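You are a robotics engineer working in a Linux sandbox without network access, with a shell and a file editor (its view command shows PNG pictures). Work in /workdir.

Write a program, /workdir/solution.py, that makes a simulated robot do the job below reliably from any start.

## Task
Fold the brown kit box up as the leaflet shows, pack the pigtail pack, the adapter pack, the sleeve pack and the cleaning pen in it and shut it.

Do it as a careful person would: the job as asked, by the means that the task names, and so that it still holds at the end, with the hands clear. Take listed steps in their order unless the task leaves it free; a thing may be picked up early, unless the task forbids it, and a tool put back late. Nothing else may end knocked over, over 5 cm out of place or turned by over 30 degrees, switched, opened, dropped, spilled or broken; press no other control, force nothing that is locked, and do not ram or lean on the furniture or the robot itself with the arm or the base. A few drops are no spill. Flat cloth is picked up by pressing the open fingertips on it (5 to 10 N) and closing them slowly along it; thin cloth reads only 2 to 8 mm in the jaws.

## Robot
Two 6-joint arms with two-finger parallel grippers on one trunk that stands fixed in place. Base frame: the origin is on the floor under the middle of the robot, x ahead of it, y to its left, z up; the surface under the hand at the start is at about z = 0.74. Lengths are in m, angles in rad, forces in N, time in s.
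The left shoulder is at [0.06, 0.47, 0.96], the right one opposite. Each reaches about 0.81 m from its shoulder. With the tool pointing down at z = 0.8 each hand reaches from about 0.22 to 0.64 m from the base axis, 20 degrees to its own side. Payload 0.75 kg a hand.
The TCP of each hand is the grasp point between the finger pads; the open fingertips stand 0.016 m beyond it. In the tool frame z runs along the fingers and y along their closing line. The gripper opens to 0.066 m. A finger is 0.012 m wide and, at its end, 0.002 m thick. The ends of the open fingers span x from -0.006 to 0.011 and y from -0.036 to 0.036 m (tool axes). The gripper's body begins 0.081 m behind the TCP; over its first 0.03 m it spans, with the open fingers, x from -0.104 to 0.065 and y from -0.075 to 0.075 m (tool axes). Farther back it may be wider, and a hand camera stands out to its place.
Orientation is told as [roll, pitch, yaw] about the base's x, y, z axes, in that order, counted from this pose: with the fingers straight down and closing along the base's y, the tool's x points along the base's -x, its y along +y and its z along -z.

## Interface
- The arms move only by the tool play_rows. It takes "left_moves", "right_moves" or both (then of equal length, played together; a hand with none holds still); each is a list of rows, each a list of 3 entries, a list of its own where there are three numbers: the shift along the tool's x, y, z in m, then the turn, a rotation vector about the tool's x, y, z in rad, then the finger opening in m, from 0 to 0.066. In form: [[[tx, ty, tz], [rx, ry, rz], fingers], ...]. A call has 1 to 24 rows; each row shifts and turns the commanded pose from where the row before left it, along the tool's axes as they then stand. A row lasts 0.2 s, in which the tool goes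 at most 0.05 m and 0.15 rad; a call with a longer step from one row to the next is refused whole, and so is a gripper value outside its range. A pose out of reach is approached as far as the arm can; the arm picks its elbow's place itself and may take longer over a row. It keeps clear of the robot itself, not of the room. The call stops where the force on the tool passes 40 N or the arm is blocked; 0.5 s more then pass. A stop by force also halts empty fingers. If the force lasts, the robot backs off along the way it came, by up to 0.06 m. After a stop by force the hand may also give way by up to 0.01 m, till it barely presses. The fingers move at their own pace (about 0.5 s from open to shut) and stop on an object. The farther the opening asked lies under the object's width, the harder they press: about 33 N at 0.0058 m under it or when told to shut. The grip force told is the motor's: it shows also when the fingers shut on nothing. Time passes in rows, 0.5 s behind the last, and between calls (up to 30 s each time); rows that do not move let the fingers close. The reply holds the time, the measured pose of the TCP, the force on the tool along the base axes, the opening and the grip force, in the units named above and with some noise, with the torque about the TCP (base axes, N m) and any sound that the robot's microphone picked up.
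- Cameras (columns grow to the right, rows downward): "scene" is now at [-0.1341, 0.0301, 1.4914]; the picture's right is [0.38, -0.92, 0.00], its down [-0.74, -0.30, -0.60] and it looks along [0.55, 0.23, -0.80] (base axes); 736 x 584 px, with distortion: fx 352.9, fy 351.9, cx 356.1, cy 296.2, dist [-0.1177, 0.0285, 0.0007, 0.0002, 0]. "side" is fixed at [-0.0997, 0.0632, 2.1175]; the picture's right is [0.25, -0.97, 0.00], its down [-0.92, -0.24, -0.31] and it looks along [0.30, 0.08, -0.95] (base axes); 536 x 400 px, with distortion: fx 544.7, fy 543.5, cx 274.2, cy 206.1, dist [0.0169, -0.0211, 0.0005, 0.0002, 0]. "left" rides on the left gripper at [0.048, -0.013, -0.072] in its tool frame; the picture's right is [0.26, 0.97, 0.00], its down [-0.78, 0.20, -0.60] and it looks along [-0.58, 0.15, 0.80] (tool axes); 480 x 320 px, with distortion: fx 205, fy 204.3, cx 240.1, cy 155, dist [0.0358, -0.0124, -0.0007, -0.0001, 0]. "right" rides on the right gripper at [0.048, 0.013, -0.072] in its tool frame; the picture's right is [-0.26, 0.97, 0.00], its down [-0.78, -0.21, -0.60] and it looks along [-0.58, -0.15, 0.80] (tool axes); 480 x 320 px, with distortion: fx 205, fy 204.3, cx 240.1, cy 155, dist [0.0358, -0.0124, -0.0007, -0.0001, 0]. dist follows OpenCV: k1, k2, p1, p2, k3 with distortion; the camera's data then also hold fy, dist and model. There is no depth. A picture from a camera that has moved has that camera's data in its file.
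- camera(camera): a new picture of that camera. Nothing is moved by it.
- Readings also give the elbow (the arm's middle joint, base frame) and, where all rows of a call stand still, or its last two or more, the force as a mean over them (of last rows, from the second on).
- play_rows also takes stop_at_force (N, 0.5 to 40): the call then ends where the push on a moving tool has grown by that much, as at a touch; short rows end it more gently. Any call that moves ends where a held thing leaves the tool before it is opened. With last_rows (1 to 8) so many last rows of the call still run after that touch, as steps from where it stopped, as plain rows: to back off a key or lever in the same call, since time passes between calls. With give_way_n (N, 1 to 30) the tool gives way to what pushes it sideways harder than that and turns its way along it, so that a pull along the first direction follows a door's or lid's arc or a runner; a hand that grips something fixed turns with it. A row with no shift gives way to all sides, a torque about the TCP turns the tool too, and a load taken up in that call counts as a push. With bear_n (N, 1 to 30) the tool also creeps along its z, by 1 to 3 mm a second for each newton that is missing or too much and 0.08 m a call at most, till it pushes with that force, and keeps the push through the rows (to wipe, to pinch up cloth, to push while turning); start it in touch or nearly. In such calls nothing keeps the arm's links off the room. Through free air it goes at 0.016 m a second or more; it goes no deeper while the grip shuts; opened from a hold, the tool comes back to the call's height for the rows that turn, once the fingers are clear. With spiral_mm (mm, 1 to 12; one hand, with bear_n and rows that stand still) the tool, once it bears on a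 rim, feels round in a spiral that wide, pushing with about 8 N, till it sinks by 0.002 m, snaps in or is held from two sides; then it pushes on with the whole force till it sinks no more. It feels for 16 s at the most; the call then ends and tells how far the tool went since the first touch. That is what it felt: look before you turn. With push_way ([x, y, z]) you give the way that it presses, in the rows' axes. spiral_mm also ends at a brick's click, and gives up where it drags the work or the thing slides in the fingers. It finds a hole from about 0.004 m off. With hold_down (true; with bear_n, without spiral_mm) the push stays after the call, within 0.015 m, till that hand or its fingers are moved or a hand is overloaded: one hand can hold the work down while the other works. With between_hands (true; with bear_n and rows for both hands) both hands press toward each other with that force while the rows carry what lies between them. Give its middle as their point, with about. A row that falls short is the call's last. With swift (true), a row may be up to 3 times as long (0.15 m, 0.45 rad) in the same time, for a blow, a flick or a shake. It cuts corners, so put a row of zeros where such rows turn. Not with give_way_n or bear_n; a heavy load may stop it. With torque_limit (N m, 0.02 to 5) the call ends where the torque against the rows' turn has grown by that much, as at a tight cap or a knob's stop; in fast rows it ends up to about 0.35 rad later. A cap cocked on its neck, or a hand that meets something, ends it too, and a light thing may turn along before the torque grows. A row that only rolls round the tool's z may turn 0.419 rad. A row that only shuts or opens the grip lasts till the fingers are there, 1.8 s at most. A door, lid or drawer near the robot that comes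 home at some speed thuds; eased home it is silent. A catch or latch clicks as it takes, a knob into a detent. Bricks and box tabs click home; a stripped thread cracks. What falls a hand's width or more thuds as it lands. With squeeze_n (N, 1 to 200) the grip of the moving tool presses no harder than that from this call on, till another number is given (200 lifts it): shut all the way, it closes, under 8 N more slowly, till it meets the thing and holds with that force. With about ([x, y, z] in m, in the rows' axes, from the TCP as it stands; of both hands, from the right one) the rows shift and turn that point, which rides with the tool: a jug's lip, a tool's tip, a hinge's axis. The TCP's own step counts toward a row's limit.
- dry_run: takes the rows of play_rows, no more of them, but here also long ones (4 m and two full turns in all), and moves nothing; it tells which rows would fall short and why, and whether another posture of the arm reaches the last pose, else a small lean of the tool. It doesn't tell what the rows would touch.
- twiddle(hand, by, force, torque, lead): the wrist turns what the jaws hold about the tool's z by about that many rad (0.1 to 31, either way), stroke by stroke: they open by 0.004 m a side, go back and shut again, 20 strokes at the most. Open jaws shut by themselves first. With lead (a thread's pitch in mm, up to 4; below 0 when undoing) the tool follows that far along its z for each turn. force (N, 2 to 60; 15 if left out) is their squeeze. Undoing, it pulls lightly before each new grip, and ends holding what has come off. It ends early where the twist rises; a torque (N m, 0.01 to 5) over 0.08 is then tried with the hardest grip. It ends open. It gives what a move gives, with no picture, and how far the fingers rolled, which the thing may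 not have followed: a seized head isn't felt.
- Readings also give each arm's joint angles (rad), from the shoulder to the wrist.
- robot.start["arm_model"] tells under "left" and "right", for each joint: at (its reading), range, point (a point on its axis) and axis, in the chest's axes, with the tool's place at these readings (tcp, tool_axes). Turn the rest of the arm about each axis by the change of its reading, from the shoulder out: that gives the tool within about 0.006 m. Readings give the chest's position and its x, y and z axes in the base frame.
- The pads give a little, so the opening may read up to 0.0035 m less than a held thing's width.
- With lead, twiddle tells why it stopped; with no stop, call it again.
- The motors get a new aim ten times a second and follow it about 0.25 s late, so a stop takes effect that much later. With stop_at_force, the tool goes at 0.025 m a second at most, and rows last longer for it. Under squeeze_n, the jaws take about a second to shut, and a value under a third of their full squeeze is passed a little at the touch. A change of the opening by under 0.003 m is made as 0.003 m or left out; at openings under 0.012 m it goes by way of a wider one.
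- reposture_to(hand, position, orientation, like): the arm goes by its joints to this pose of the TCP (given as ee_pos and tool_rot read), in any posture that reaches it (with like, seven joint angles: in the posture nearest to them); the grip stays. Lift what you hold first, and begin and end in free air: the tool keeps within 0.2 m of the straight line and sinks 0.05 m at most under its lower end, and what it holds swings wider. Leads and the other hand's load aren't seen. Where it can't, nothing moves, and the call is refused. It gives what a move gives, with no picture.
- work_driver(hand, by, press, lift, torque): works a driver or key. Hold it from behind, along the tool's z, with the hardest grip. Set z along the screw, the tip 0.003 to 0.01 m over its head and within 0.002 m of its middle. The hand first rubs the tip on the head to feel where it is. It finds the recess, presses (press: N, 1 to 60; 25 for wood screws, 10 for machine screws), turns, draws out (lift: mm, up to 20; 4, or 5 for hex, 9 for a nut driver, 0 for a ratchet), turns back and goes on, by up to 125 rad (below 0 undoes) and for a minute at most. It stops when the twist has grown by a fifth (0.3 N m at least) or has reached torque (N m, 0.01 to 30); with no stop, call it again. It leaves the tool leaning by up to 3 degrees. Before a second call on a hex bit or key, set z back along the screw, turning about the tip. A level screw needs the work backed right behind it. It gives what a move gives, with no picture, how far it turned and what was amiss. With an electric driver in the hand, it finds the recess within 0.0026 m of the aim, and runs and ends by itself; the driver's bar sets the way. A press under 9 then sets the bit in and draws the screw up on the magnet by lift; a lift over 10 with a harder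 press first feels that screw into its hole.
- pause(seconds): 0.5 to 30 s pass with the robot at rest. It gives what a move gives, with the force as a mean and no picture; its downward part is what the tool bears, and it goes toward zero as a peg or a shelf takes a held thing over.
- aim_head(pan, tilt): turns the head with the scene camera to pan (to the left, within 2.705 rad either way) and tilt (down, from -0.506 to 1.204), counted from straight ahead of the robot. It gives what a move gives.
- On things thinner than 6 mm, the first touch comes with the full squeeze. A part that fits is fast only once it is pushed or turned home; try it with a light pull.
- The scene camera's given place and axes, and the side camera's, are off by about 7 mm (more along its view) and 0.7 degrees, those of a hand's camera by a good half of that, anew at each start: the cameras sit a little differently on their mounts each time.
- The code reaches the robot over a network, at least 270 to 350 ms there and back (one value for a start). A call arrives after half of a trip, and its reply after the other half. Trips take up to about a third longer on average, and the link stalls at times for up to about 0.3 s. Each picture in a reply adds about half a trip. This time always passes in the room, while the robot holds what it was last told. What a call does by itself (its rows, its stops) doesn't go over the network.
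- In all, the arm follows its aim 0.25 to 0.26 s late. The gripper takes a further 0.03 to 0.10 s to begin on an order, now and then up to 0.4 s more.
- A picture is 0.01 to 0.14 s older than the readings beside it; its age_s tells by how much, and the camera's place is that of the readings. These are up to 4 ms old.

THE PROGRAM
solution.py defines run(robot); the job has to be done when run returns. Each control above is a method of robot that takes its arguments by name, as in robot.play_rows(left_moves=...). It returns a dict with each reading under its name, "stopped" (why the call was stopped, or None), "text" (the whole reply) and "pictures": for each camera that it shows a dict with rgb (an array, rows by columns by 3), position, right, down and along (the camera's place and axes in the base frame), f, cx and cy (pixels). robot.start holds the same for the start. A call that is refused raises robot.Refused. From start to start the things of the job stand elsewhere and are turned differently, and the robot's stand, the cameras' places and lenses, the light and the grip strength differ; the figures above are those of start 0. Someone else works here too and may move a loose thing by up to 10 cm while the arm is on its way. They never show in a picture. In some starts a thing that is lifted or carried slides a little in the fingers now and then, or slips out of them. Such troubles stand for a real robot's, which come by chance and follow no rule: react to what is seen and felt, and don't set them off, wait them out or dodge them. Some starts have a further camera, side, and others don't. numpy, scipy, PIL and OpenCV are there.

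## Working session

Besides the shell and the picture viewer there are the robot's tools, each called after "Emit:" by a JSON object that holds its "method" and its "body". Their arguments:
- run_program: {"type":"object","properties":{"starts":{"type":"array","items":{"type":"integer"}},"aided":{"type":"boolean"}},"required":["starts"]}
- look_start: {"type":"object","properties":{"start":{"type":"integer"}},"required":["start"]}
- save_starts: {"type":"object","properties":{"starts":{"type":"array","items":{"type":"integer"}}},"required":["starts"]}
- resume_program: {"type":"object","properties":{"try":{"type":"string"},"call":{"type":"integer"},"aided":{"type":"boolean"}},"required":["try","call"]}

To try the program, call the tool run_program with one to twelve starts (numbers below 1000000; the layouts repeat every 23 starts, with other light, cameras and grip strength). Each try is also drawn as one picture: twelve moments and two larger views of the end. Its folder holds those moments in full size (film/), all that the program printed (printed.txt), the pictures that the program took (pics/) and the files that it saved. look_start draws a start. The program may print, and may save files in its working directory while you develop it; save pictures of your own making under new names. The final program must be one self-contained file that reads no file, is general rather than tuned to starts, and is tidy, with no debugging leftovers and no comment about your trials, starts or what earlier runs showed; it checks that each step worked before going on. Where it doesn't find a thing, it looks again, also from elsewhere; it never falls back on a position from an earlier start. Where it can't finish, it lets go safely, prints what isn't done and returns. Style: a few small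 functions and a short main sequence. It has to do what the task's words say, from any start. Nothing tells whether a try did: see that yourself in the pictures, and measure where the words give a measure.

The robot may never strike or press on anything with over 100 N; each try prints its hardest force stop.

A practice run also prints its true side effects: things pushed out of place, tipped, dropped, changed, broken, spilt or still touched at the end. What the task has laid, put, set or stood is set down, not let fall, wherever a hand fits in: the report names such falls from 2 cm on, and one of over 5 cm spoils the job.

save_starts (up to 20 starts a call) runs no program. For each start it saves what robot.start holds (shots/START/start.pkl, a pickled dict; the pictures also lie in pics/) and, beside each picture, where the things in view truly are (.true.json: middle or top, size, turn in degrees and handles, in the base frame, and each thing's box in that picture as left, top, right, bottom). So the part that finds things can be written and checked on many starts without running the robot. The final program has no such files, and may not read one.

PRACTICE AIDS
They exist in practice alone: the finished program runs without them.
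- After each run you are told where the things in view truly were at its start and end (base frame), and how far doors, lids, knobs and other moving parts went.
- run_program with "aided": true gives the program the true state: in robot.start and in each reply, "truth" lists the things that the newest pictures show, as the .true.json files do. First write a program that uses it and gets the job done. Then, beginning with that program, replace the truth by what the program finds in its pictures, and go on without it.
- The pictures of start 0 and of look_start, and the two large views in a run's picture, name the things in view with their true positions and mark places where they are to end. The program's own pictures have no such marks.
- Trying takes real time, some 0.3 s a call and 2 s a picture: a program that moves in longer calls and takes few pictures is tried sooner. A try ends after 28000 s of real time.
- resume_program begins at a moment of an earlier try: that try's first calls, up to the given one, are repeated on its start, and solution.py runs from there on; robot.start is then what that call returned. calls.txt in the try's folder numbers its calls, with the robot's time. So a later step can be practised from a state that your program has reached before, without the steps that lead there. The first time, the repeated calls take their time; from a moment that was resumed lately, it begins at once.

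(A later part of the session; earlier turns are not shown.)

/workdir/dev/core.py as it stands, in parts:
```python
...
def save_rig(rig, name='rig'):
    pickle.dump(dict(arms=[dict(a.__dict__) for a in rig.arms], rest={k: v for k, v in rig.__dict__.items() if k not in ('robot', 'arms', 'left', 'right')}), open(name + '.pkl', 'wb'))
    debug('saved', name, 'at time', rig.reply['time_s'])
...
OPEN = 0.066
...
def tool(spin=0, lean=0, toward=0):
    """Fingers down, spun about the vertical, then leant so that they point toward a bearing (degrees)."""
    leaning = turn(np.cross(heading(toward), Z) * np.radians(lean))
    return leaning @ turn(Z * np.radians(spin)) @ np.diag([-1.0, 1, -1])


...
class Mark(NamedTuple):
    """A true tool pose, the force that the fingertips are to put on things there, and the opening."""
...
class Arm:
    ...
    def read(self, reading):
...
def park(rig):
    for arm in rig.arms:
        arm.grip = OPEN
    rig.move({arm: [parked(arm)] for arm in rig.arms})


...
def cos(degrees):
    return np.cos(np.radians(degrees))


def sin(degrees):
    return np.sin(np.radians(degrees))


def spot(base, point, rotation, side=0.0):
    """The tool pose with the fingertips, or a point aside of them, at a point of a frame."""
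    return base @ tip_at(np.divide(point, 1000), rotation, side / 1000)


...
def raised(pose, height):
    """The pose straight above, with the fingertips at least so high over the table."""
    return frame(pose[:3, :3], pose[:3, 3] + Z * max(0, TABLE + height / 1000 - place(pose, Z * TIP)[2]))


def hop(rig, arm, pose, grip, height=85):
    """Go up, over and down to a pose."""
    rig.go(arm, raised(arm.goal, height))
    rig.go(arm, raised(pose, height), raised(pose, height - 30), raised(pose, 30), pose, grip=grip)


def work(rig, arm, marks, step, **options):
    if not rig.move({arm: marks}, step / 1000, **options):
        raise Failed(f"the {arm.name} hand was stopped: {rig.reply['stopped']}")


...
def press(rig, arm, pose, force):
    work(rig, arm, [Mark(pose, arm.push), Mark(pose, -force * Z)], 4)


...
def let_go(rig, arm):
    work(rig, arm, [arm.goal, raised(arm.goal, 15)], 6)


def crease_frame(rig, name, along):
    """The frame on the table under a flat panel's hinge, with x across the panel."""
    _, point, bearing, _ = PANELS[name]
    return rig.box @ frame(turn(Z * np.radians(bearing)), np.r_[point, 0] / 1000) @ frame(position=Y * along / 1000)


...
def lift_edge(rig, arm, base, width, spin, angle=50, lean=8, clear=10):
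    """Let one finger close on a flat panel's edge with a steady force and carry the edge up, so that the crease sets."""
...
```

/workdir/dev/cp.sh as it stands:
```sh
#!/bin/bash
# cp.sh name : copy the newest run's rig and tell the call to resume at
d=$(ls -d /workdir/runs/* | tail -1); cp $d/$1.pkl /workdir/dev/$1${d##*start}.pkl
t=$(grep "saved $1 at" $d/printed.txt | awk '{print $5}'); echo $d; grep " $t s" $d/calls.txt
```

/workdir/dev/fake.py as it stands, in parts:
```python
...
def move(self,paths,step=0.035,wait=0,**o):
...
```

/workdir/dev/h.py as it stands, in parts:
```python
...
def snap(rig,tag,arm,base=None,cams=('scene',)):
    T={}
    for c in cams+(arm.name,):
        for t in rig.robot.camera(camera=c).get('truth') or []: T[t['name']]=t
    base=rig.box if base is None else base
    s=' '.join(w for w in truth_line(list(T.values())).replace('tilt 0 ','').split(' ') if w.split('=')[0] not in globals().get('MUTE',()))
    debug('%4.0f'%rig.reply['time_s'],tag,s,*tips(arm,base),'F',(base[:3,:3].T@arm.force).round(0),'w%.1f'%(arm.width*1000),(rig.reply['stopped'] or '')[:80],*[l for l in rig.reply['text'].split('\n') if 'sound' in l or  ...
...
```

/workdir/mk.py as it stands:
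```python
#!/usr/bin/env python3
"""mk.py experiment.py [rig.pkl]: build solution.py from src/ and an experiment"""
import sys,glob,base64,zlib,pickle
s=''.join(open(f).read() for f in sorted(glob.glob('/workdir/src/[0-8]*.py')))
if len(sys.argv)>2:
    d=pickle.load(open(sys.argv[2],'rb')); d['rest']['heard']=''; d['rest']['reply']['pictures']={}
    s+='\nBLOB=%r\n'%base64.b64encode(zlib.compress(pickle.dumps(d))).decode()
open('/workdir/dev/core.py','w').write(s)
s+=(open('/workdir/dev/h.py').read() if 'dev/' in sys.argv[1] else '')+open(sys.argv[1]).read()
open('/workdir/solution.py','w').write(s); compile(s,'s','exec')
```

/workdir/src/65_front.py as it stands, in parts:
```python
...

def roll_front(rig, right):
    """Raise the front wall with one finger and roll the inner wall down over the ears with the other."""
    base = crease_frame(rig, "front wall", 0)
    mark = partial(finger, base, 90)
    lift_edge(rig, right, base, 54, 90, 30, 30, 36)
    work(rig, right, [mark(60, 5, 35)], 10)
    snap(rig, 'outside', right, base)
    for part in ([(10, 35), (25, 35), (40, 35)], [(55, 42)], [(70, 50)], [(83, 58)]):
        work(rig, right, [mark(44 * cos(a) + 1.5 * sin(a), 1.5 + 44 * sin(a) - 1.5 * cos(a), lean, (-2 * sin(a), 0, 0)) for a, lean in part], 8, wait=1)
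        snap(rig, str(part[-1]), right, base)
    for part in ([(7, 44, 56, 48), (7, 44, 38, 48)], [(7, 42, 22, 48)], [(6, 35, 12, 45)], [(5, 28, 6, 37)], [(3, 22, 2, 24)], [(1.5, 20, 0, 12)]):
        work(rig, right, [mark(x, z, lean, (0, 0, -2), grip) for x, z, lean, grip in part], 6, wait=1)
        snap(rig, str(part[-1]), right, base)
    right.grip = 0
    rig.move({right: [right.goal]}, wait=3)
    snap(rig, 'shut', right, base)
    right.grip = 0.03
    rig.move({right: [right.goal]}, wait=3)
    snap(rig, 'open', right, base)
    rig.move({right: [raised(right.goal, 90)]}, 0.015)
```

```bash
cd /workdir; dev/cp.sh near; python3 - <<'E'
s=open('src/65_front.py').read()
a=s.index('def roll_front')
s=s[:a]+'''def pinch_side(rig, arm, sx):
    """Stand a side upright between the fingers."""
    pose = spot(rig.box, (sx * 91.5, 30, 22), tool(90, 15, -90))
    hop(rig, arm, pose, OPEN)
    work(rig, arm, [Mark(pose, grip=0)], 4, wait=3)
    return pose


def roll_front(rig):
    """Raise the front wall with one finger and roll the inner wall down over the ears with the other."""
    left, right = rig.arms
    base = crease_frame(rig, "front wall", 0)
    mark = partial(finger, base, 90)
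    lift_edge(rig, right, base, 54, 90, 25, 30, 36)
    work(rig, right, [mark(60, 5, 35)], 10)
    work(rig, right, [mark(44 * cos(a) + 1.5 * sin(a), 1.5 + 44 * sin(a) - 1.5 * cos(a), max(35, 13 + a / 2), (-2 * sin(a), 0, 0)) for a in range(10, 91, 10)], 8)
    snap(rig, 'up', right, base)
    work(rig, right, [mark(1.5, 46, 58, (-2, 0, 0), grip) for grip in (50, 35, 22)] + [mark(1.5, 47, 58, (-2, 0, -9), 13)], 5, wait=1)
    snap(rig, 'pinned', right, base)
    let_go(rig, left)
    snap(rig, 'alone', right, base)
    pose = pinch_side(rig, left, -1)
    snap(rig, 'near', right, base)
    left.grip = 0.03
    rig.move({left: [pose]}, wait=2)
    snap(rig, 'released', right, base)
    pose = pinch_side(rig, left, 1)
    press(rig, left, pose, 12)
    snap(rig, 'far', right, base)
    for part in ([(46, 58, 22), (45, 58, 35), (44, 56, 46), (44, 38, 46)], [(42, 22, 45)], [(35, 12, 42)], [(28, 6, 35)], [(22, 2, 23)], [(20, 0, 12)]):
        work(rig, right, [mark(1.5, z, lean, (-3, 0, -1), grip) for z, lean, grip in part], 6, wait=1)
        snap(rig, str(part[-1]), right, base)
    right.grip = 0
    rig.move({right: [right.goal]}, wait=3)
    snap(rig, 'shut', right, base)
    for arm in rig.arms:
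        arm.grip = 0.03
    rig.move({arm: [arm.goal] for arm in rig.arms}, wait=3)
    snap(rig, 'open', right, base)
    rig.move({arm: [raised(arm.goal, 90)] for arm in rig.arms}, 0.015)
'''
open('src/65_front.py','w').write(s)
E
cat > dev/e26.py <<'E'
MUTE=('LBe','RBe')
def trial(rig,L,R):
    roll_front(rig)
    park(rig);snap(rig,'end',R)
    save_rig(rig,'rolled')
E
./mk.py dev/e26.py dev/near7.pkl && dev/fake.py
```

```text
/workdir/runs/054_start7
173 355.5 s play_rows
ok, about 60 s
```

```bash
cd /workdir; ls; ls src dev | head -100; wc -l src/*.py solution.py
```

```text
dev
mk.py
pics
runs
shots
solution.py
src
start0
dev:
a.png
b.png
core.py
cp.sh
creased7.pkl
e1.py
e10.py
e11.py
e12.py
e13.py
e14.py
e15.py
e16.py
e17.py
e18.py
e19.py
e2.py
e20.py
e21.py
e22.py
e23.py
e24.py
e25.py
e26.py
e3.py
e4.py
e5.py
e6.py
e7.py
e8.py
e9.py
ears7.pkl
fake.py
fits7.pkl
geo.py
h.py
held7.pkl
k.py
lay.py
layouts.png
left7.pkl
lib0.py
m.py
mv.py
near7.pkl
ov.py
ov0.png
ov1.png
raised7.pkl
reach.py
rig7.pkl
right7.pkl
sheet.py
sides7.pkl
t.py
tail.sh
u.py
v.py
x.py
y.py

src:
05_debug.py
10_geom.py
20_arm.py
30_view.py
40_blank.py
45_box.py
50_survey.py
60_fold.py
65_front.py
   46 src/05_debug.py
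   77 src/10_geom.py
  195 src/20_arm.py
   47 src/30_view.py
  165 src/40_blank.py
   99 src/45_box.py
   48 src/50_survey.py
  146 src/60_fold.py
   61 src/65_front.py
  918 solution.py
 1802 total
```

```bash
cd /workdir; cat src/10_geom.py src/20_arm.py
```

```text
from functools import partial
from typing import NamedTuple

import cv2
import numpy as np
from scipy.ndimage import map_coordinates
from scipy.optimize import least_squares
from scipy.spatial.transform import Rotation

TABLE = 0.74
CARD = 0.003
OPEN = 0.066
TIP = 0.017  # from the TCP to the fingertips
X, Y, Z = np.eye(3)


class Failed(Exception):
    """A step that did not work."""


# ---------------------------------------------------------------- geometry

def turn(vector):
    return cv2.Rodrigues(np.asarray(vector, float))[0]


def turn_of(rotation):
    return Rotation.from_matrix(rotation).as_rotvec()


def frame(rotation=np.eye(3), position=(0, 0, 0)):
    pose = np.eye(4)
    pose[:3, :3], pose[:3, 3] = rotation, position
    return pose


def nudge(six):
    """The pose of a rotation vector and a shift."""
    return frame(turn(six[:3]), six[3:])


def between(a, b):
    """Rotation vector and shift from pose a to pose b, in the axes of a."""
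    step = np.linalg.solve(a, b)
    return np.r_[turn_of(step[:3, :3]), step[:3, 3]]


def hinge(axis, point, angle):
    rotation = turn(np.asarray(axis) * angle)
    return frame(rotation, point - rotation @ point)


def on_table(x, y, yaw):
    return frame(turn(Z * yaw), (x, y, TABLE))


def place(pose, points):
    return np.asarray(points) @ pose[:3, :3].T + pose[:3, 3]


def unit(v):
    return v / (np.linalg.norm(v, axis=-1, keepdims=True) + 1e-12)


def heading(degrees):
    return np.array([np.cos(np.radians(degrees)), np.sin(np.radians(degrees)), 0])


def tool(spin=0, lean=0, toward=0):
    """Fingers down, spun about the vertical, then leant so that they point toward a bearing (degrees)."""
    leaning = turn(np.cross(heading(toward), Z) * np.radians(lean))
    return leaning @ turn(Z * np.radians(spin)) @ np.diag([-1.0, 1, -1])


def tip_at(point, rotation, side=0.0):
    """The tool pose that puts the fingertips (or a point aside of them along tool y) at a point."""
    return frame(rotation, np.asarray(point) - rotation @ (0, side, TIP))


# ---------------------------------------------------------------- arms

JOINTS = [0, 1, 3, 4, 5, 6]
SLACK = np.array([2.9, 11.3, 7.3, 2.5, 3.5, 2]) * 1e-3  # how far each joint trails its command
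STIFFNESS = np.array([43, 265, 227, 78, 37, 10.4])  # N m per rad


class Mark(NamedTuple):
    """A true tool pose, the force that the fingertips are to put on things there, and the opening."""
    pose: np.ndarray
    push: np.ndarray = np.zeros(3)
    grip: float = None

    def toward(self, other, part):
        step = between(self.pose, other.pose)
        grip = None if other.grip is None else self.grip + (other.grip - self.grip) * part
        return Mark(self.pose @ nudge(step * part), self.push + (other.push - self.push) * part, grip)


class Arm:
    """One arm's kinematics, with the errors of its readings and what it was last told."""

    def __init__(self, name, reading):
        model = reading["arm_model"][name]
        chest = np.array(reading["chest position"])
        self.name = name
        self.axes = unit(np.array(model["axis"])[JOINTS])
        self.points = np.array(model["point"])[JOINTS] + chest
        self.rest = np.array(model["at"])[JOINTS]
        self.limits = np.array(model["range"])[JOINTS]
        self.home = frame(turn(turn_of(np.transpose(model["tool_axes"]))), model["tcp"] + chest)
        self.offset = np.zeros(6)
        self.grip = OPEN
        self.read(reading)
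        self.mount = np.linalg.solve(self.read_pose, camera_pose(reading["pictures"][name]))
        self.restart()

    def chain(self, q):
        """The tool's pose, the joints' axes and a point on each."""
        pose, axes, points = np.eye(4), [], []
        for axis, point, angle in zip(self.axes, self.points, q - self.rest):
            axes.append(pose[:3, :3] @ axis)
            points.append(place(pose, point))
            pose = pose @ hinge(axis, point, angle)
        return pose @ self.home, np.array(axes), np.array(points)

    def solve(self, pose, q):
        """The joint angles near q for a tool pose, or None."""
        for _ in range(40):
            now, axes, points = self.chain(q)
            miss = np.r_[turn_of(pose[:3, :3] @ now[:3, :3].T), pose[:3, 3] - now[:3, 3]]
            if np.abs(miss).max() < 2e-5:
                return q
            jac = np.c_[axes, np.cross(axes, now[:3, 3] - points)].T
            step = np.linalg.solve(jac.T @ jac + 1e-6 * np.eye(6), jac.T @ miss)
            q = q + step * min(1, 0.4 / np.abs(step).max())
        return None

    def read(self, reading):
        rotation = Rotation.from_euler("xyz", reading[self.name + "_tool_rot"]).as_matrix()
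        self.read_pose = frame(rotation @ tool(), reading[self.name + "_ee_pos"])
        self.q = np.array(reading[self.name + "_joint angles"])[JOINTS]
        finer = self.solve(self.read_pose, self.q)
        if finer is not None and np.abs(finer - self.q).max() < 0.02:
            self.q = finer
        self.force = np.array(reading[self.name + "_force"])
        self.width = reading[self.name + "_grip_width"]

    def restart(self):
        """The commanded pose is the measured one: at the start and after a stop."""
        self.command, self.aim = self.chain(self.q)[0], self.q
        self.slack, self.bend = np.zeros((2, 6))
        self.push = np.zeros(3)

    @property
    def pose(self):
        """Where the tool truly is."""
        return self.chain(self.q + self.offset)[0]

    @property
    def goal(self):
        """Where the tool is meant to be."""
        return self.chain(self.aim + self.offset)[0]

    def within_limits(self, q):
        return q is not None and np.all(np.abs(q - self.offset - self.limits.mean(1)) < np.ptp(self.limits, axis=1) / 2 - 0.04)

    def posture(self, pose):
        """The true joint angles for a tool pose with the wrist unflipped, or None."""
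        for spin in (0, 2, -2):
            q = self.solve(pose, np.r_[self.rest[:3], 0, 1.2, spin])
            if q is not None:
                q[5] = (q[5] + np.pi) % (2 * np.pi) - np.pi
                if self.within_limits(q) and q[4] > 0:
                    return q
        return None

    def plan(self, marks, step):
        """Joint readings, pushes and openings, row by row, on straight lines through marks."""
        last, q, path = Mark(self.goal, self.push, self.grip), self.aim + self.offset, []
        for mark in marks:
            mark = mark if isinstance(mark, Mark) else Mark(mark)
            mark = mark._replace(grip=last.grip if mark.grip is None else mark.grip)
            turning, shift = np.linalg.norm(between(last.pose, mark.pose).reshape(2, 3), axis=1)
            if turning > 1.5 and self.posture(mark.pose) is not None:
                path += [(joints, mark.push, mark.grip) for joints in self.swing(q, self.posture(mark.pose))]
                last, q = mark, path[-1][0] + self.offset
                continue
            count = 1 + int(max(shift / step, turning / min(0.12, 16 * step), np.linalg.norm(mark.push - last.push) / 3.1))
            for part in np.arange(1, count + 1) / count:
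                now = last.toward(mark, part)
                q = self.solve(now.pose, q)
                if not self.within_limits(q):
                    raise Failed(f"the {self.name} hand does not reach {mark.pose[:3, 3].round(3)}")
                path.append((q - self.offset, now.push, now.grip))
            last = mark
        return path or [(self.aim, self.push, self.grip)]

    def swing(self, q, end):
        """Rows for a wide turn in free air: it goes by the joints, so that the wrist turns the right way round."""
        for count in range(8, 80, 2):
            path = np.linspace(q, end, count + 1)
            steps = np.array([between(self.chain(a)[0], self.chain(b)[0]) for a, b in zip(path, path[1:])])
            if np.linalg.norm(steps.reshape(-1, 2, 3) / [[0.135], [0.04]], axis=2).max() < 1:
                break
        return path[1:] - self.offset

    def row(self, q, push, grip):
        """The row that takes the joints to q, led by their slack, by the shoulder's sag and by what a push bends them."""
        pose, axes, points = self.chain(q)
        levers = np.cross(axes, place(pose, Z * TIP) - points)
        bend = levers @ push / STIFFNESS
        self.slack = np.clip(self.slack + (q + bend - self.aim - self.bend) / 0.003, -1, 1)
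        self.bend, self.push, self.grip = bend, push, grip
        lead = self.slack * SLACK
        reach = np.linalg.norm(place(pose, Z * -0.1)[:2] - points[1, :2])
        lead[1] += (reach - 0.37) * (0.03 * self.slack[1] - 0.047) - 0.003
        command = self.chain(q + bend + lead)[0]
        step = between(self.command, command)
        step *= min(1, 0.049 / (np.linalg.norm(step[3:]) + 1e-9), 0.149 / (np.linalg.norm(step[:3]) + 1e-9))
        self.command, self.aim = self.command @ nudge(step), q
        return [step[3:].tolist(), step[:3].tolist(), float(self.grip)]


class Rig:
    """The robot: its two arms, its cameras and what is known of the box."""

    def __init__(self, robot):
        self.robot = robot
        self.left, self.right = self.arms = [Arm(name, robot.start) for name in ("left", "right")]
        self.head_error = np.eye(4)
        self.box, self.folds = None, {}
        self.heard = ""

    def note(self, reply):
        self.reply = reply
        self.heard += reply["text"]
        for arm in self.arms:
            arm.read(reply)
        return reply

    def move(self, paths, step=0.035, wait=0, **options):
        """Take each arm through its poses. Tells whether the way was gone without a stop."""
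        plans = {arm: arm.plan(marks, step) for arm, marks in paths.items()}
        count = max(map(len, plans.values())) + wait
        for first in range(0, count, 24):
            rows = {arm.name + "_moves": [arm.row(*plan[min(k, len(plan) - 1)]) for k in range(first, min(first + 24, count))]
                    for arm, plan in plans.items()}
            reply = self.note(self.robot.play_rows(**rows, **options))
            log(self, rows, options)
            if reply["stopped"] or "out of reach" in reply["text"]:
                holding = {arm: [Mark(arm.goal, arm.push)] for arm in self.arms if arm not in plans and arm.push.any()}
                for arm in self.arms if reply["stopped"] else plans:
                    arm.restart()
                if holding and reply["stopped"]:
                    self.move(holding, 0.004)
                    self.reply = reply
                return False
        return True

    def go(self, arm, *poses, grip=None, step=0.035, wait=0):
        """Move one arm through free air."""
        arm.grip = arm.grip if grip is None else grip
        if not self.move({arm: poses}, step, wait):
            raise Failed(f"the {arm.name} hand was stopped on its way: {self.reply['stopped']}")

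    def look(self, arm=None):
        """A picture from a hand, or from the head."""
        name = arm.name if arm else "scene"
        picture = self.robot.camera(camera=name)["pictures"][name]
        if arm:
            return View(picture, arm.pose @ arm.mount, arm)
        return View(picture, camera_pose(picture) @ self.head_error)
```

```bash
cd /workdir; cat src/60_fold.py src/65_front.py; cat dev/h.py; cat dev/e26.py
```

```text
# ---------------------------------------------------------------- moves about the box (lengths in mm, angles in degrees)

def cos(degrees):
    return np.cos(np.radians(degrees))


def sin(degrees):
    return np.sin(np.radians(degrees))


def spot(base, point, rotation, side=0.0):
    """The tool pose with the fingertips, or a point aside of them, at a point of a frame."""
    return base @ tip_at(np.divide(point, 1000), rotation, side / 1000)


def pushing(pose, base, force, grip=None):
    return Mark(pose, base[:3, :3] @ force, grip)


def raised(pose, height):
    """The pose straight above, with the fingertips at least so high over the table."""
    return frame(pose[:3, :3], pose[:3, 3] + Z * max(0, TABLE + height / 1000 - place(pose, Z * TIP)[2]))


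def hop(rig, arm, pose, grip, height=85):
    """Go up, over and down to a pose."""
    rig.go(arm, raised(arm.goal, height))
    rig.go(arm, raised(pose, height), raised(pose, height - 30), raised(pose, 30), pose, grip=grip)


def work(rig, arm, marks, step, **options):
    if not rig.move({arm: marks}, step / 1000, **options):
        raise Failed(f"the {arm.name} hand was stopped: {rig.reply['stopped']}")


def hold(rig, arm, x, y, force=20):
    """Press the card on the table with shut fingertips, the hand leaning toward its own side."""
    rotation = tool(-10, 38, 80) if arm is rig.right else tool(0, 28, -90)
    hop(rig, arm, spot(rig.box, (x, y, 16), rotation), 0)
    press(rig, arm, spot(rig.box, (x, y, 6), rotation), force)


def press(rig, arm, pose, force):
    work(rig, arm, [Mark(pose, arm.push), Mark(pose, -force * Z)], 4)


def slide(rig, holds, target, force=16):
    """Press fingertips on the card and drag the box toward a pose; holds maps an arm to its point and its rotation."""
    marks, way = {}, between(rig.box, target)
    for arm, (point, rotation) in holds.items():
        hop(rig, arm, spot(rig.box, (*point, 16), rotation), 0)
        start = spot(rig.box, (*point, 4.5), rotation)
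        press(rig, arm, start, force)
        tips = np.array([place(rig.box @ nudge(way * part), np.r_[point, 4.5] / 1000) for part in np.linspace(0, 1, 5)])
        marks[arm] = [Mark(tip_at(tip, start[:3, :3]), force * (0.3 * unit(ahead) - Z)) for tip, ahead in zip(tips, np.gradient(tips, axis=0))]
    far = max(np.linalg.norm(m[-1][0][:3, 3] - m[0][0][:3, 3]) for m in marks.values())
    if not rig.move({arm: [blend(m, part) for part in np.linspace(0, 1, 2 + int(far / 0.008))] for arm, m in marks.items()}, wait=2):
        raise Failed("the box could not be slid")
    rig.box = target
    debug('slid', [(1000 * place(np.linalg.solve(target, a.pose), Z * TIP) - (*holds[a][0], 0)).round(1) for a in holds], [a.force for a in holds])
    for arm in holds:
        let_go(rig, arm)


def blend(marks, part):
    """The mark at a part of the way through evenly spaced marks."""
    k, rest = divmod(min(part, 0.9999) * (len(marks) - 1), 1)
    return marks[int(k)].toward(marks[int(k) + 1], rest)


def let_go(rig, arm):
    work(rig, arm, [arm.goal, raised(arm.goal, 15)], 6)


def crease_frame(rig, name, along):
    """The frame on the table under a flat panel's hinge, with x across the panel."""
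    _, point, bearing, _ = PANELS[name]
    return rig.box @ frame(turn(Z * np.radians(bearing)), np.r_[point, 0] / 1000) @ frame(position=Y * along / 1000)


def finger(base, spin, x, z, lean=8, push=(0, 0, 0), grip=66, outer=1):
    """The mark for the outer (or the inner) fingertip at a point of a crease's frame, pointing toward the hinge."""
    rotation = tool(spin, lean, 180)
    return pushing(spot(base, (x, 0, z), rotation, outer * grip / 2 * np.sign(rotation[0, 1])), base, push, grip / 1000)


def lift_edge(rig, arm, base, width, spin, angle=50, lean=8, clear=10):
    """Let one finger close on a flat panel's edge with a steady force and carry the edge up, so that the crease sets."""
    mark = partial(finger, base, spin, lean=lean)
    for attempt in range(4):
        hop(rig, arm, mark(width + clear, 9).pose, OPEN, 60 if attempt else 85)
        work(rig, arm, [mark(width + 9, 0, push=(0, 0, -4)), mark(width + 4, 0, push=(-1, 0, -4))], 3)
        rig.move({arm: [mark(width + 4, 0, push=(-4, 0, -3))._replace(grip=0)]}, wait=3, squeeze_n=4.5)
        x, _, z = 1000 * place(np.linalg.solve(base, arm.pose), (0, arm.width / 2 * np.sign(tool(spin)[0, 1]), TIP))
        snap(rig, 'edge', arm, base)
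        first = 1000 * arm.width
        arc = [mark(x + width * (cos(a) - 1), z + width * sin(a), push=(-np.interp(a, (0, 20), (4, 6)), 0, 0),
                    grip=np.interp(a, (0, 20), (first, 54)))._replace(grip=0) for a in np.linspace(0, angle, angle // 5 + 1)]
        held = rig.move({arm: arc[:3]}, 0.006) and rig.move({arm: arc[3:]}, 0.006, wait=1, squeeze_n=7) and arm.width > 0.03
        snap(rig, 'lifted %s' % held, arm, base)
        arm.grip = OPEN
        rig.move({arm: [arm.goal]}, wait=1, squeeze_n=200)
        if held:
            return work(rig, arm, [mark(width + 8, 28)], 10)
    raise Failed("a panel's edge could not be lifted")


def push_over(rig, arm, base, width, spin, angle, leans=(8, 8), grip=66):
    """Get a finger under a lifted panel and push it round its hinge."""
    mark = partial(finger, base, spin, grip=grip)

    def under(a, force=2):
        radius, behind = width - min(3 + 0.3 * a, 11), 1.5 if grip else 3.5
        x, z = radius * cos(a) + behind * sin(a), 1.5 + radius * sin(a) - behind * cos(a)
        return mark(x, max(z, 3), np.interp(a, (0, angle), leans), (-force * sin(a), 0, force * cos(a)))

    work(rig, arm, [mark(width + 12, 5, leans[0])] + [under(a) for a in np.linspace(0, angle, angle // 9)], 8, wait=1)
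    snap(rig, 'folded', arm, base)
    work(rig, arm, [under(a, 0) for a in np.linspace(angle, 0.5 * angle, 6)] + [mark(width * cos(0.5 * angle) + 22, width - 8, leans[0])], 12)


def fold_up(rig, arm, name, width, angle, spin, along=0):
    spin -= PANELS[name][2]
    lift_edge(rig, arm, crease_frame(rig, name, along), width, spin)
    push_over(rig, arm, crease_frame(rig, name, along), width, spin, angle)
    rig.folds[name] = 0.57 * (angle - 11)


def fold_ear(rig, arm, sx, sy, angle):
    """Sweep an ear round with one finger, then squeeze it toward its side so that it stays in."""
    def behind(a, upright, gap, grip):
        up, inward = np.array([sx * cos(upright), 0, sin(upright)]), np.array([-sx * sin(upright), 0, cos(upright)])
        way, back = cos(a) * sy * Y + sin(a) * inward, sin(a) * sy * Y - cos(a) * inward
        point = np.array([sx * 91.5, sy * 88.2, 1.5]) + 26 * up + 35 * way + gap * back
        return Mark(spot(rig.box, point, tool(sx * sy * min(a * 2 / 3, 90)), sy * grip / 2), grip=grip / 1000)

    hop(rig, arm, behind(0, 72, 27, 66).pose, OPEN)
    stages = np.array([(0, 72, 16, 66), (90, 72, 9, 62), (135, 78, 4, 40), (150, 86, 3, 26), (168, 90, 2, 13)])
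    sweep = [behind(a, *(np.interp(a, stages[:, 0], s) for s in stages.T[1:])) for a in np.linspace(0, angle, angle // 11)]
    rig.move({arm: sweep}, 0.009, wait=1)
    snap(rig, 'ear', arm)
    work(rig, arm, [sweep[-3], raised(sweep[-3].pose, 70)], 8)
    tell(rig, 'left', arm, arm.name)
    rig.folds[("near" if sx < 0 else "far") + (" front ear" if sy < 0 else " back ear")] = 0.57 * (angle - 11)


def crease_apex(rig):
    """Lift the inner wall's end and fold it well over while the other hand holds the front wall flat."""
    left, right = rig.arms
    beyond, steep = frame(position=X * 0.0565), tool(0, 42, -90)
    hold(rig, left, 0, 0, 18)
    locate(rig)
    lift_edge(rig, right, crease_frame(rig, "front wall", 0) @ beyond, 53.5, 90)
    rig.go(right, finger(crease_frame(rig, "front wall", 0) @ beyond, 90, 75, 30, 40, grip=0))
    rig.folds.update({"wall top": 14, "inner wall": 10})
    locate(rig)
    let_go(rig, left)
    rig.go(left, spot(rig.box, (0, -118, 16), steep))
    press(rig, left, spot(rig.box, (0, -118, 5), steep), 18)
    push_over(rig, right, crease_frame(rig, "front wall", 0) @ beyond, 53.5, 90, 135, (40, 55), 0)
    rig.go(right, raised(right.goal, 85), parked(right))
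    let_go(rig, left)
    rig.folds.update({"wall top": 60, "inner wall": 9})


def pinch_side(rig, arm, sx):
    """Stand a side upright between the fingers."""
    pose = spot(rig.box, (sx * 91.5, 30, 22), tool(90, 15, -90))
    hop(rig, arm, pose, OPEN)
    work(rig, arm, [Mark(pose, grip=0)], 4, wait=3)
    return pose


def roll_front(rig):
    """Raise the front wall with one finger and roll the inner wall down over the ears with the other."""
    left, right = rig.arms
    base = crease_frame(rig, "front wall", 0)
    mark = partial(finger, base, 90)
    lift_edge(rig, right, base, 54, 90, 25, 30, 36)
    work(rig, right, [mark(60, 5, 35)], 10)
    work(rig, right, [mark(44 * cos(a) + 1.5 * sin(a), 1.5 + 44 * sin(a) - 1.5 * cos(a), max(35, 13 + a / 2), (-2 * sin(a), 0, 0)) for a in range(10, 91, 10)], 8)
    snap(rig, 'up', right, base)
    work(rig, right, [mark(1.5, 46, 58, (-2, 0, 0), grip) for grip in (50, 35, 22)] + [mark(1.5, 47, 58, (-2, 0, -9), 13)], 5, wait=1)
    snap(rig, 'pinned', right, base)
    let_go(rig, left)
    snap(rig, 'alone', right, base)
    pose = pinch_side(rig, left, -1)
    snap(rig, 'near', right, base)
    left.grip = 0.03
    rig.move({left: [pose]}, wait=2)
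    snap(rig, 'released', right, base)
    pose = pinch_side(rig, left, 1)
    press(rig, left, pose, 12)
    snap(rig, 'far', right, base)
    for part in ([(46, 58, 22), (45, 58, 35), (44, 56, 46), (44, 38, 46)], [(42, 22, 45)], [(35, 12, 42)], [(28, 6, 35)], [(22, 2, 23)], [(20, 0, 12)]):
        work(rig, right, [mark(1.5, z, lean, (-3, 0, -1), grip) for z, lean, grip in part], 6, wait=1)
        snap(rig, str(part[-1]), right, base)
    right.grip = 0
    rig.move({right: [right.goal]}, wait=3)
    snap(rig, 'shut', right, base)
    for arm in rig.arms:
        arm.grip = 0.03
    rig.move({arm: [arm.goal] for arm in rig.arms}, wait=3)
    snap(rig, 'open', right, base)
    rig.move({arm: [raised(arm.goal, 90)] for arm in rig.arms}, 0.015)
def B(rig,x,y,z): return place(rig.box,np.array([x,y,z])/1000)
def Rb(rig,*a): return rig.box[:3,:3]@tool(*a)
def where(rig,arm,side=0): return (place(np.linalg.inv(rig.box)@arm.pose,(0,side,TIP))*1000).round(1)
def say(rig,tag,arm,side=0,cam='scene'):
    s=truth_line(rig.robot.camera(camera=cam).get('truth')) if cam else ''
    debug('%4.0f'%rig.reply['time_s'],tag,s,where(rig,arm,side),'F',[(rig.box[:3,:3].T@a.force).round(0).tolist() for a in rig.arms],'w%.1f'%(arm.width*1000),(rig.reply['stopped'] or '')[:80],*[l for l in rig.reply['text'].split('\n') if 'sound' in l or 'heard' in l or 'reach' in l])
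def Fb(rig,*f): return rig.box[:3,:3]@np.array(f,float)
def ang(rig,cam='left'): return truth_line(rig.robot.camera(camera=cam).get('truth')).replace('tilt 0','')
def tips(arm,base): return [(place(np.linalg.inv(base)@arm.pose,(0,s*arm.width/2,TIP))*1000).round(1) for s in (-1,1)]
def run(robot):
    rig=load_rig(robot,BLOB)
    try: trial(rig,*rig.arms)
    except Failed as e: debug('FAILED',e)
def aside(rig,arm): rig.go(arm,raised(arm.goal,85),parked(arm))
def snap(rig,tag,arm,base=None,cams=('scene',)):
    T={}
    for c in cams+(arm.name,):
        for t in rig.robot.camera(camera=c).get('truth') or []: T[t['name']]=t
    base=rig.box if base is None else base
    s=' '.join(w for w in truth_line(list(T.values())).replace('tilt 0 ','').split(' ') if w.split('=')[0] not in globals().get('MUTE',()))
    debug('%4.0f'%rig.reply['time_s'],tag,s,*tips(arm,base),'F',(base[:3,:3].T@arm.force).round(0),'w%.1f'%(arm.width*1000),(rig.reply['stopped'] or '')[:80],*[l for l in rig.reply['text'].split('\n') if 'sound' in l or 'heard' in l or 'reach' in l])
def drag_hold(rig,x,y,at=30):
    L=rig.left; rot=tool(0,35,-90)
    hop(rig,L,spot(rig.box,(0,at,16),rot),0); press(rig,L,spot(rig.box,(0,at,5),rot),18)
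    d=np.array([x,y,TABLE])-rig.box[:3,3]; p=L.goal; f=18*(.3*unit(d)-Z)
    work(rig,L,[Mark(p,f),Mark(frame(position=d)@p,f),Mark(frame(position=d)@p,-16*Z)],8)
    rig.box=frame(position=d)@rig.box
MUTE=('LBe','RBe')
def trial(rig,L,R):
    roll_front(rig)
    park(rig);snap(rig,'end',R)
    save_rig(rig,'rolled')
```

Emit:
{"method": "resume_program", "body": {"try": "054_start7", "call": 173, "aided": true}}

```text
start 7: the program ran to its end; ended at 434 s after 64 calls; force stops 0; side effects: none; picture: runs/055_start7/film.png
truly, at the start (base frame, m): brown kit box middle [0.398, 0.134, 0.741], turned 4.0 degrees; pigtail pack middle [0.546, -0.128, 0.75], turned 83.0 degrees; brown kit box inside top [0.398, 0.136, 0.743], turned 4.0 degrees; adapter pack middle [0.391, -0.226, 0.751], turned 18.0 degrees; sleeve pack middle [0.463, -0.126, 0.749], turned 102.0 degrees; cleaning pen middle [0.318, -0.105, 0.749], turned -67.0 degrees; brown kit box left side middle [0.28, 0.125, 0.741], turned to 0.0 degrees (shut 90.0, open 0.0); brown kit box inner wall middle [0.411, -0.043, 0.741], turned to -0.0 degrees (shut 90.0, open 0.0); brown kit box left back ear middle [0.271, 0.242, 0.741], turned to 0.0 degrees (shut 90.0, open 0.0); brown kit box back wall middle [0.389, 0.252, 0.741], turned to -0.0 degrees (shut 90.0, open 0.0); brown kit box left front ear middle [0.289, 0.008, 0.741], turned to -0.0 degrees (shut 90.0, open 0.0); brown kit box wall top middle [0.409, -0.013, 0.741], turned to -0.0 degrees (shut 90.0, open 0.0); brown kit box front wall middle [0.407, 0.016, 0.741], turned to -0.0 degrees (shut 90.0, open 0.0); brown kit box right side middle [0.515, 0.143, 0.741], turned to 0.0 degrees (shut 90.0, open 0.0);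 brown kit box right back ear middle [0.506, 0.261, 0.741], turned to 0.0 degrees (shut 90.0, open 0.0); brown kit box left lid wing middle [0.272, 0.36, 0.741], turned to 0.0 degrees (shut 90.0, open 0.0)
truly, at the end (base frame, m): brown kit box middle [0.357, 0.107, 0.741], turned 3.0 degrees; pigtail pack middle [0.546, -0.128, 0.75], turned 83.0 degrees; brown kit box inside top [0.357, 0.108, 0.743], turned 3.0 degrees; adapter pack middle [0.391, -0.226, 0.751], turned 18.0 degrees; sleeve pack middle [0.463, -0.126, 0.749], turned 102.0 degrees; cleaning pen middle [0.318, -0.105, 0.749], turned -67.0 degrees; brown kit box left lid wing middle [0.238, 0.336, 0.742], turned to 0.0 degrees (shut 90.0, open 0.0); brown kit box left back ear middle [0.28, 0.19, 0.776], turned to 92.0 degrees (shut 90.0, open 0.0); brown kit box lid middle [0.346, 0.338, 0.742], turned to -0.0 degrees (shut 90.0, open 0.0); brown kit box lid flap middle [0.34, 0.446, 0.742], turned to 0.1 degrees (shut 90.0, open 0.0); brown kit box back wall middle [0.351, 0.225, 0.742], turned to 0.0 degrees (shut 90.0, open 0.0); brown kit box right back ear middle [0.426, 0.197, 0.776], turned to 91.8 degrees (shut 90.0, open 0.0); brown kit box right lid wing middle [0.453, 0.347, 0.742], turned to 0.0 degrees (shut 90.0, open 0.0); brown kit box left side middle [0.257, 0.102, 0.767], turned to 70.1 degrees (shut 90.0, open 0.0); brown kit box right side middle [0.457, 0.112, 0.767], turned to 70.1 degrees (shut 90.0, open 0.0)
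truly, parts that move: brown kit box left side turns from 90 (shut) to 0 (open) degrees: 0 at the start, 0 to 90.3 on the way, 70.1 at the end; brown kit box inner wall turns from 90 (shut) to 0 (open) degrees: -0 at the start, -0 to 60 on the way, 47.5 at the end; brown kit box left back ear turns from 90 (shut) to 0 (open) degrees: 0 at the start, 0 to 92.6 on the way, 92 at the end; brown kit box back wall turns from 90 (shut) to 0 (open) degrees: -0 at the start, -0 to 2 on the way, 0 at the end; brown kit box left front ear turns from 90 (shut) to 0 (open) degrees: -0 at the start, -0 to 110.6 on the way, 89.5 at the end; brown kit box wall top turns from 90 (shut) to 0 (open) degrees: -0 at the start, -0.1 to 107.3 on the way, 89.9 at the end; brown kit box front wall turns from 90 (shut) to 0 (open) degrees: -0 at the start, -0.1 to 90.5 on the way, 87.9 at the end; brown kit box right side turns from 90 (shut) to 0 (open) degrees: 0 at the start, 0 to 90 on the way, 70.1 at the end
=68 [49.8 -3.1  2.4] [ 3.5 -3.7 28.8] F [ 7. -2. -0.] w53.3 
 370 lifted True box [0.353, 0.122, 0.741] yaw 3.0 | IW=5 WT=42 FW=51 LFe=68 RFe=68 Rs=64 Ls=63 [32.3 -3.2 31.8] [-3.7 -3.8 52.6] F [ 4.  2. -5.] w41.6 
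 378 up box [0.353, 0.122, 0.741] yaw 3.0 | IW=6 WT=44 FW=86 RFe=98 LFe=99 Rs=63 Ls=62 [ 1.8 -0.5 44.8] [-33.8  -0.9 100.4] F [2. 1. 2.] w66.0 
 381 pinned box [0.353, 0.122, 0.741] yaw 3.0 | WT=52 FW=89 IW=5 RFe=109 LFe=109 Rs=65 Ls=64 [-0.9 -0.7 46.7] [-9.2 -0.7 59.8] F [ 1.  1. 15.] w15.6 
 385 alone box [0.353, 0.122, 0.741] yaw 3.0 | WT=54 FW=89 IW=5 RFe=110 LFe=110 Ls=65 Rs=66 [-0.8 -0.9 46.4] [-9.1 -0.9 59.5] F [-0.  2. 15.] w15.6 
 393 near box [0.353, 0.122, 0.741] yaw 3.0 | WT=60 Ls=89 FW=88 IW=5 LFe=90 RFe=112 Rs=67 [-0.3 -0.9 45.5] [-8.7 -0.9 58.6] F [ 0.  0. 14.] w15.6 
 396 released box [0.353, 0.122, 0.741] yaw 3.0 | WT=61 Ls=86 FW=88 IW=5 LFe=90 RFe=113 Rs=67 [-0.2 -0.9 45.4] [-8.6 -0.9 58.5] F [ 1.  0. 15.] w15.6 
 404 far box [0.353, 0.123, 0.741] yaw 3.0 | WT=83 Rs=89 FW=86 IW=7 RFe=89 LFe=89 Ls=88 [ 0.9 -0.9 42.3] [-7.3 -0.8 55. ] F [ 0.  1. 11.] w15.1 
 408 (44, 38, 46) box [0.353, 0.123, 0.741] yaw 3.0 | WT=53 IW=9 Rs=89 FW=90 LFe=102 RFe=90 Ls=79 [-2.5 -4.7 45.7] [-39.   -4.9  74.2] F [ 9. -5.  4.] w46.3 
 410 (42, 22, 45) box [0.353, 0.123, 0.741] yaw 3.0 | WT=67 IW=15 Rs=89 FW=90 LFe=107 RFe=90 Ls=83 [-2.7 -2.9 44.7] [-45.5  -3.4  62.2] F [14. -8.  4.] w46.3 
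 413 (35, 12, 42) box [0.353, 0.124, 0.741] yaw 3.0 | WT=80 IW=18 Rs=89 FW=90 LFe=105 RFe=90 Ls=89 [-3.8 -1.6 42.3] [-45.7  -2.   51.5] F [16. -9.  9.] w42.9 
 415 (28, 6, 35) box [0.353, 0.125, 0.741] yaw 2.0 | WT=95 IW=21 FW=90 Rs=90 RFe=90 LFe=93 Ls=90 [-5.   0.1 36.1] [-40.6  -0.2  40.4] F [10. -5.  7.] w35.9 
 417 (22, 2, 23) box [0.353, 0.127, 0.741] yaw 2.0 | WT=98 IW=40 FW=90 Rs=90 RFe=90 LFe=90 Ls=90 [-6.7  0.6 35.2] [-30.6   0.5  36.5] F [15. -9. 13.] w23.9 
 420 (20, 0, 12) box [0.354, 0.127, 0.741] yaw 2.0 | WT=98 FW=90 IW=59 Rs=90 RFe=90 LFe=90 Ls=90 [-8.   0.8 33.7] [-24.4   0.8  34.1] F [14. -8. 11.] w16.4 
 423 shut box [0.354, 0.127, 0.741] yaw 2.0 | WT=98 FW=90 IW=60 Rs=90 RFe=90 LFe=90 Ls=90 [-7.9  0.8 33.7] [-23.8   0.8  34.1] F [-10.   5.  11.] w15.9 
 426 open box [0.354, 0.119, 0.741] yaw 2.0 | WT=96 IW=51 FW=88 Rs=90 RFe=90 LFe=90 Ls=90 [ 3.8  0.7 26.3] [-26.4   0.7  26.5] F [ 1. -1.  4.] w30.2 
 434 end box [0.357, 0.107, 0.741] yaw 3.0 | Ls=70 Rs=70 [-112.7 -503.4  321.8] [-142.2 -444.6  321.7] F [4. 2. 2.] w65.8 
saved rolled at time 433.5
```

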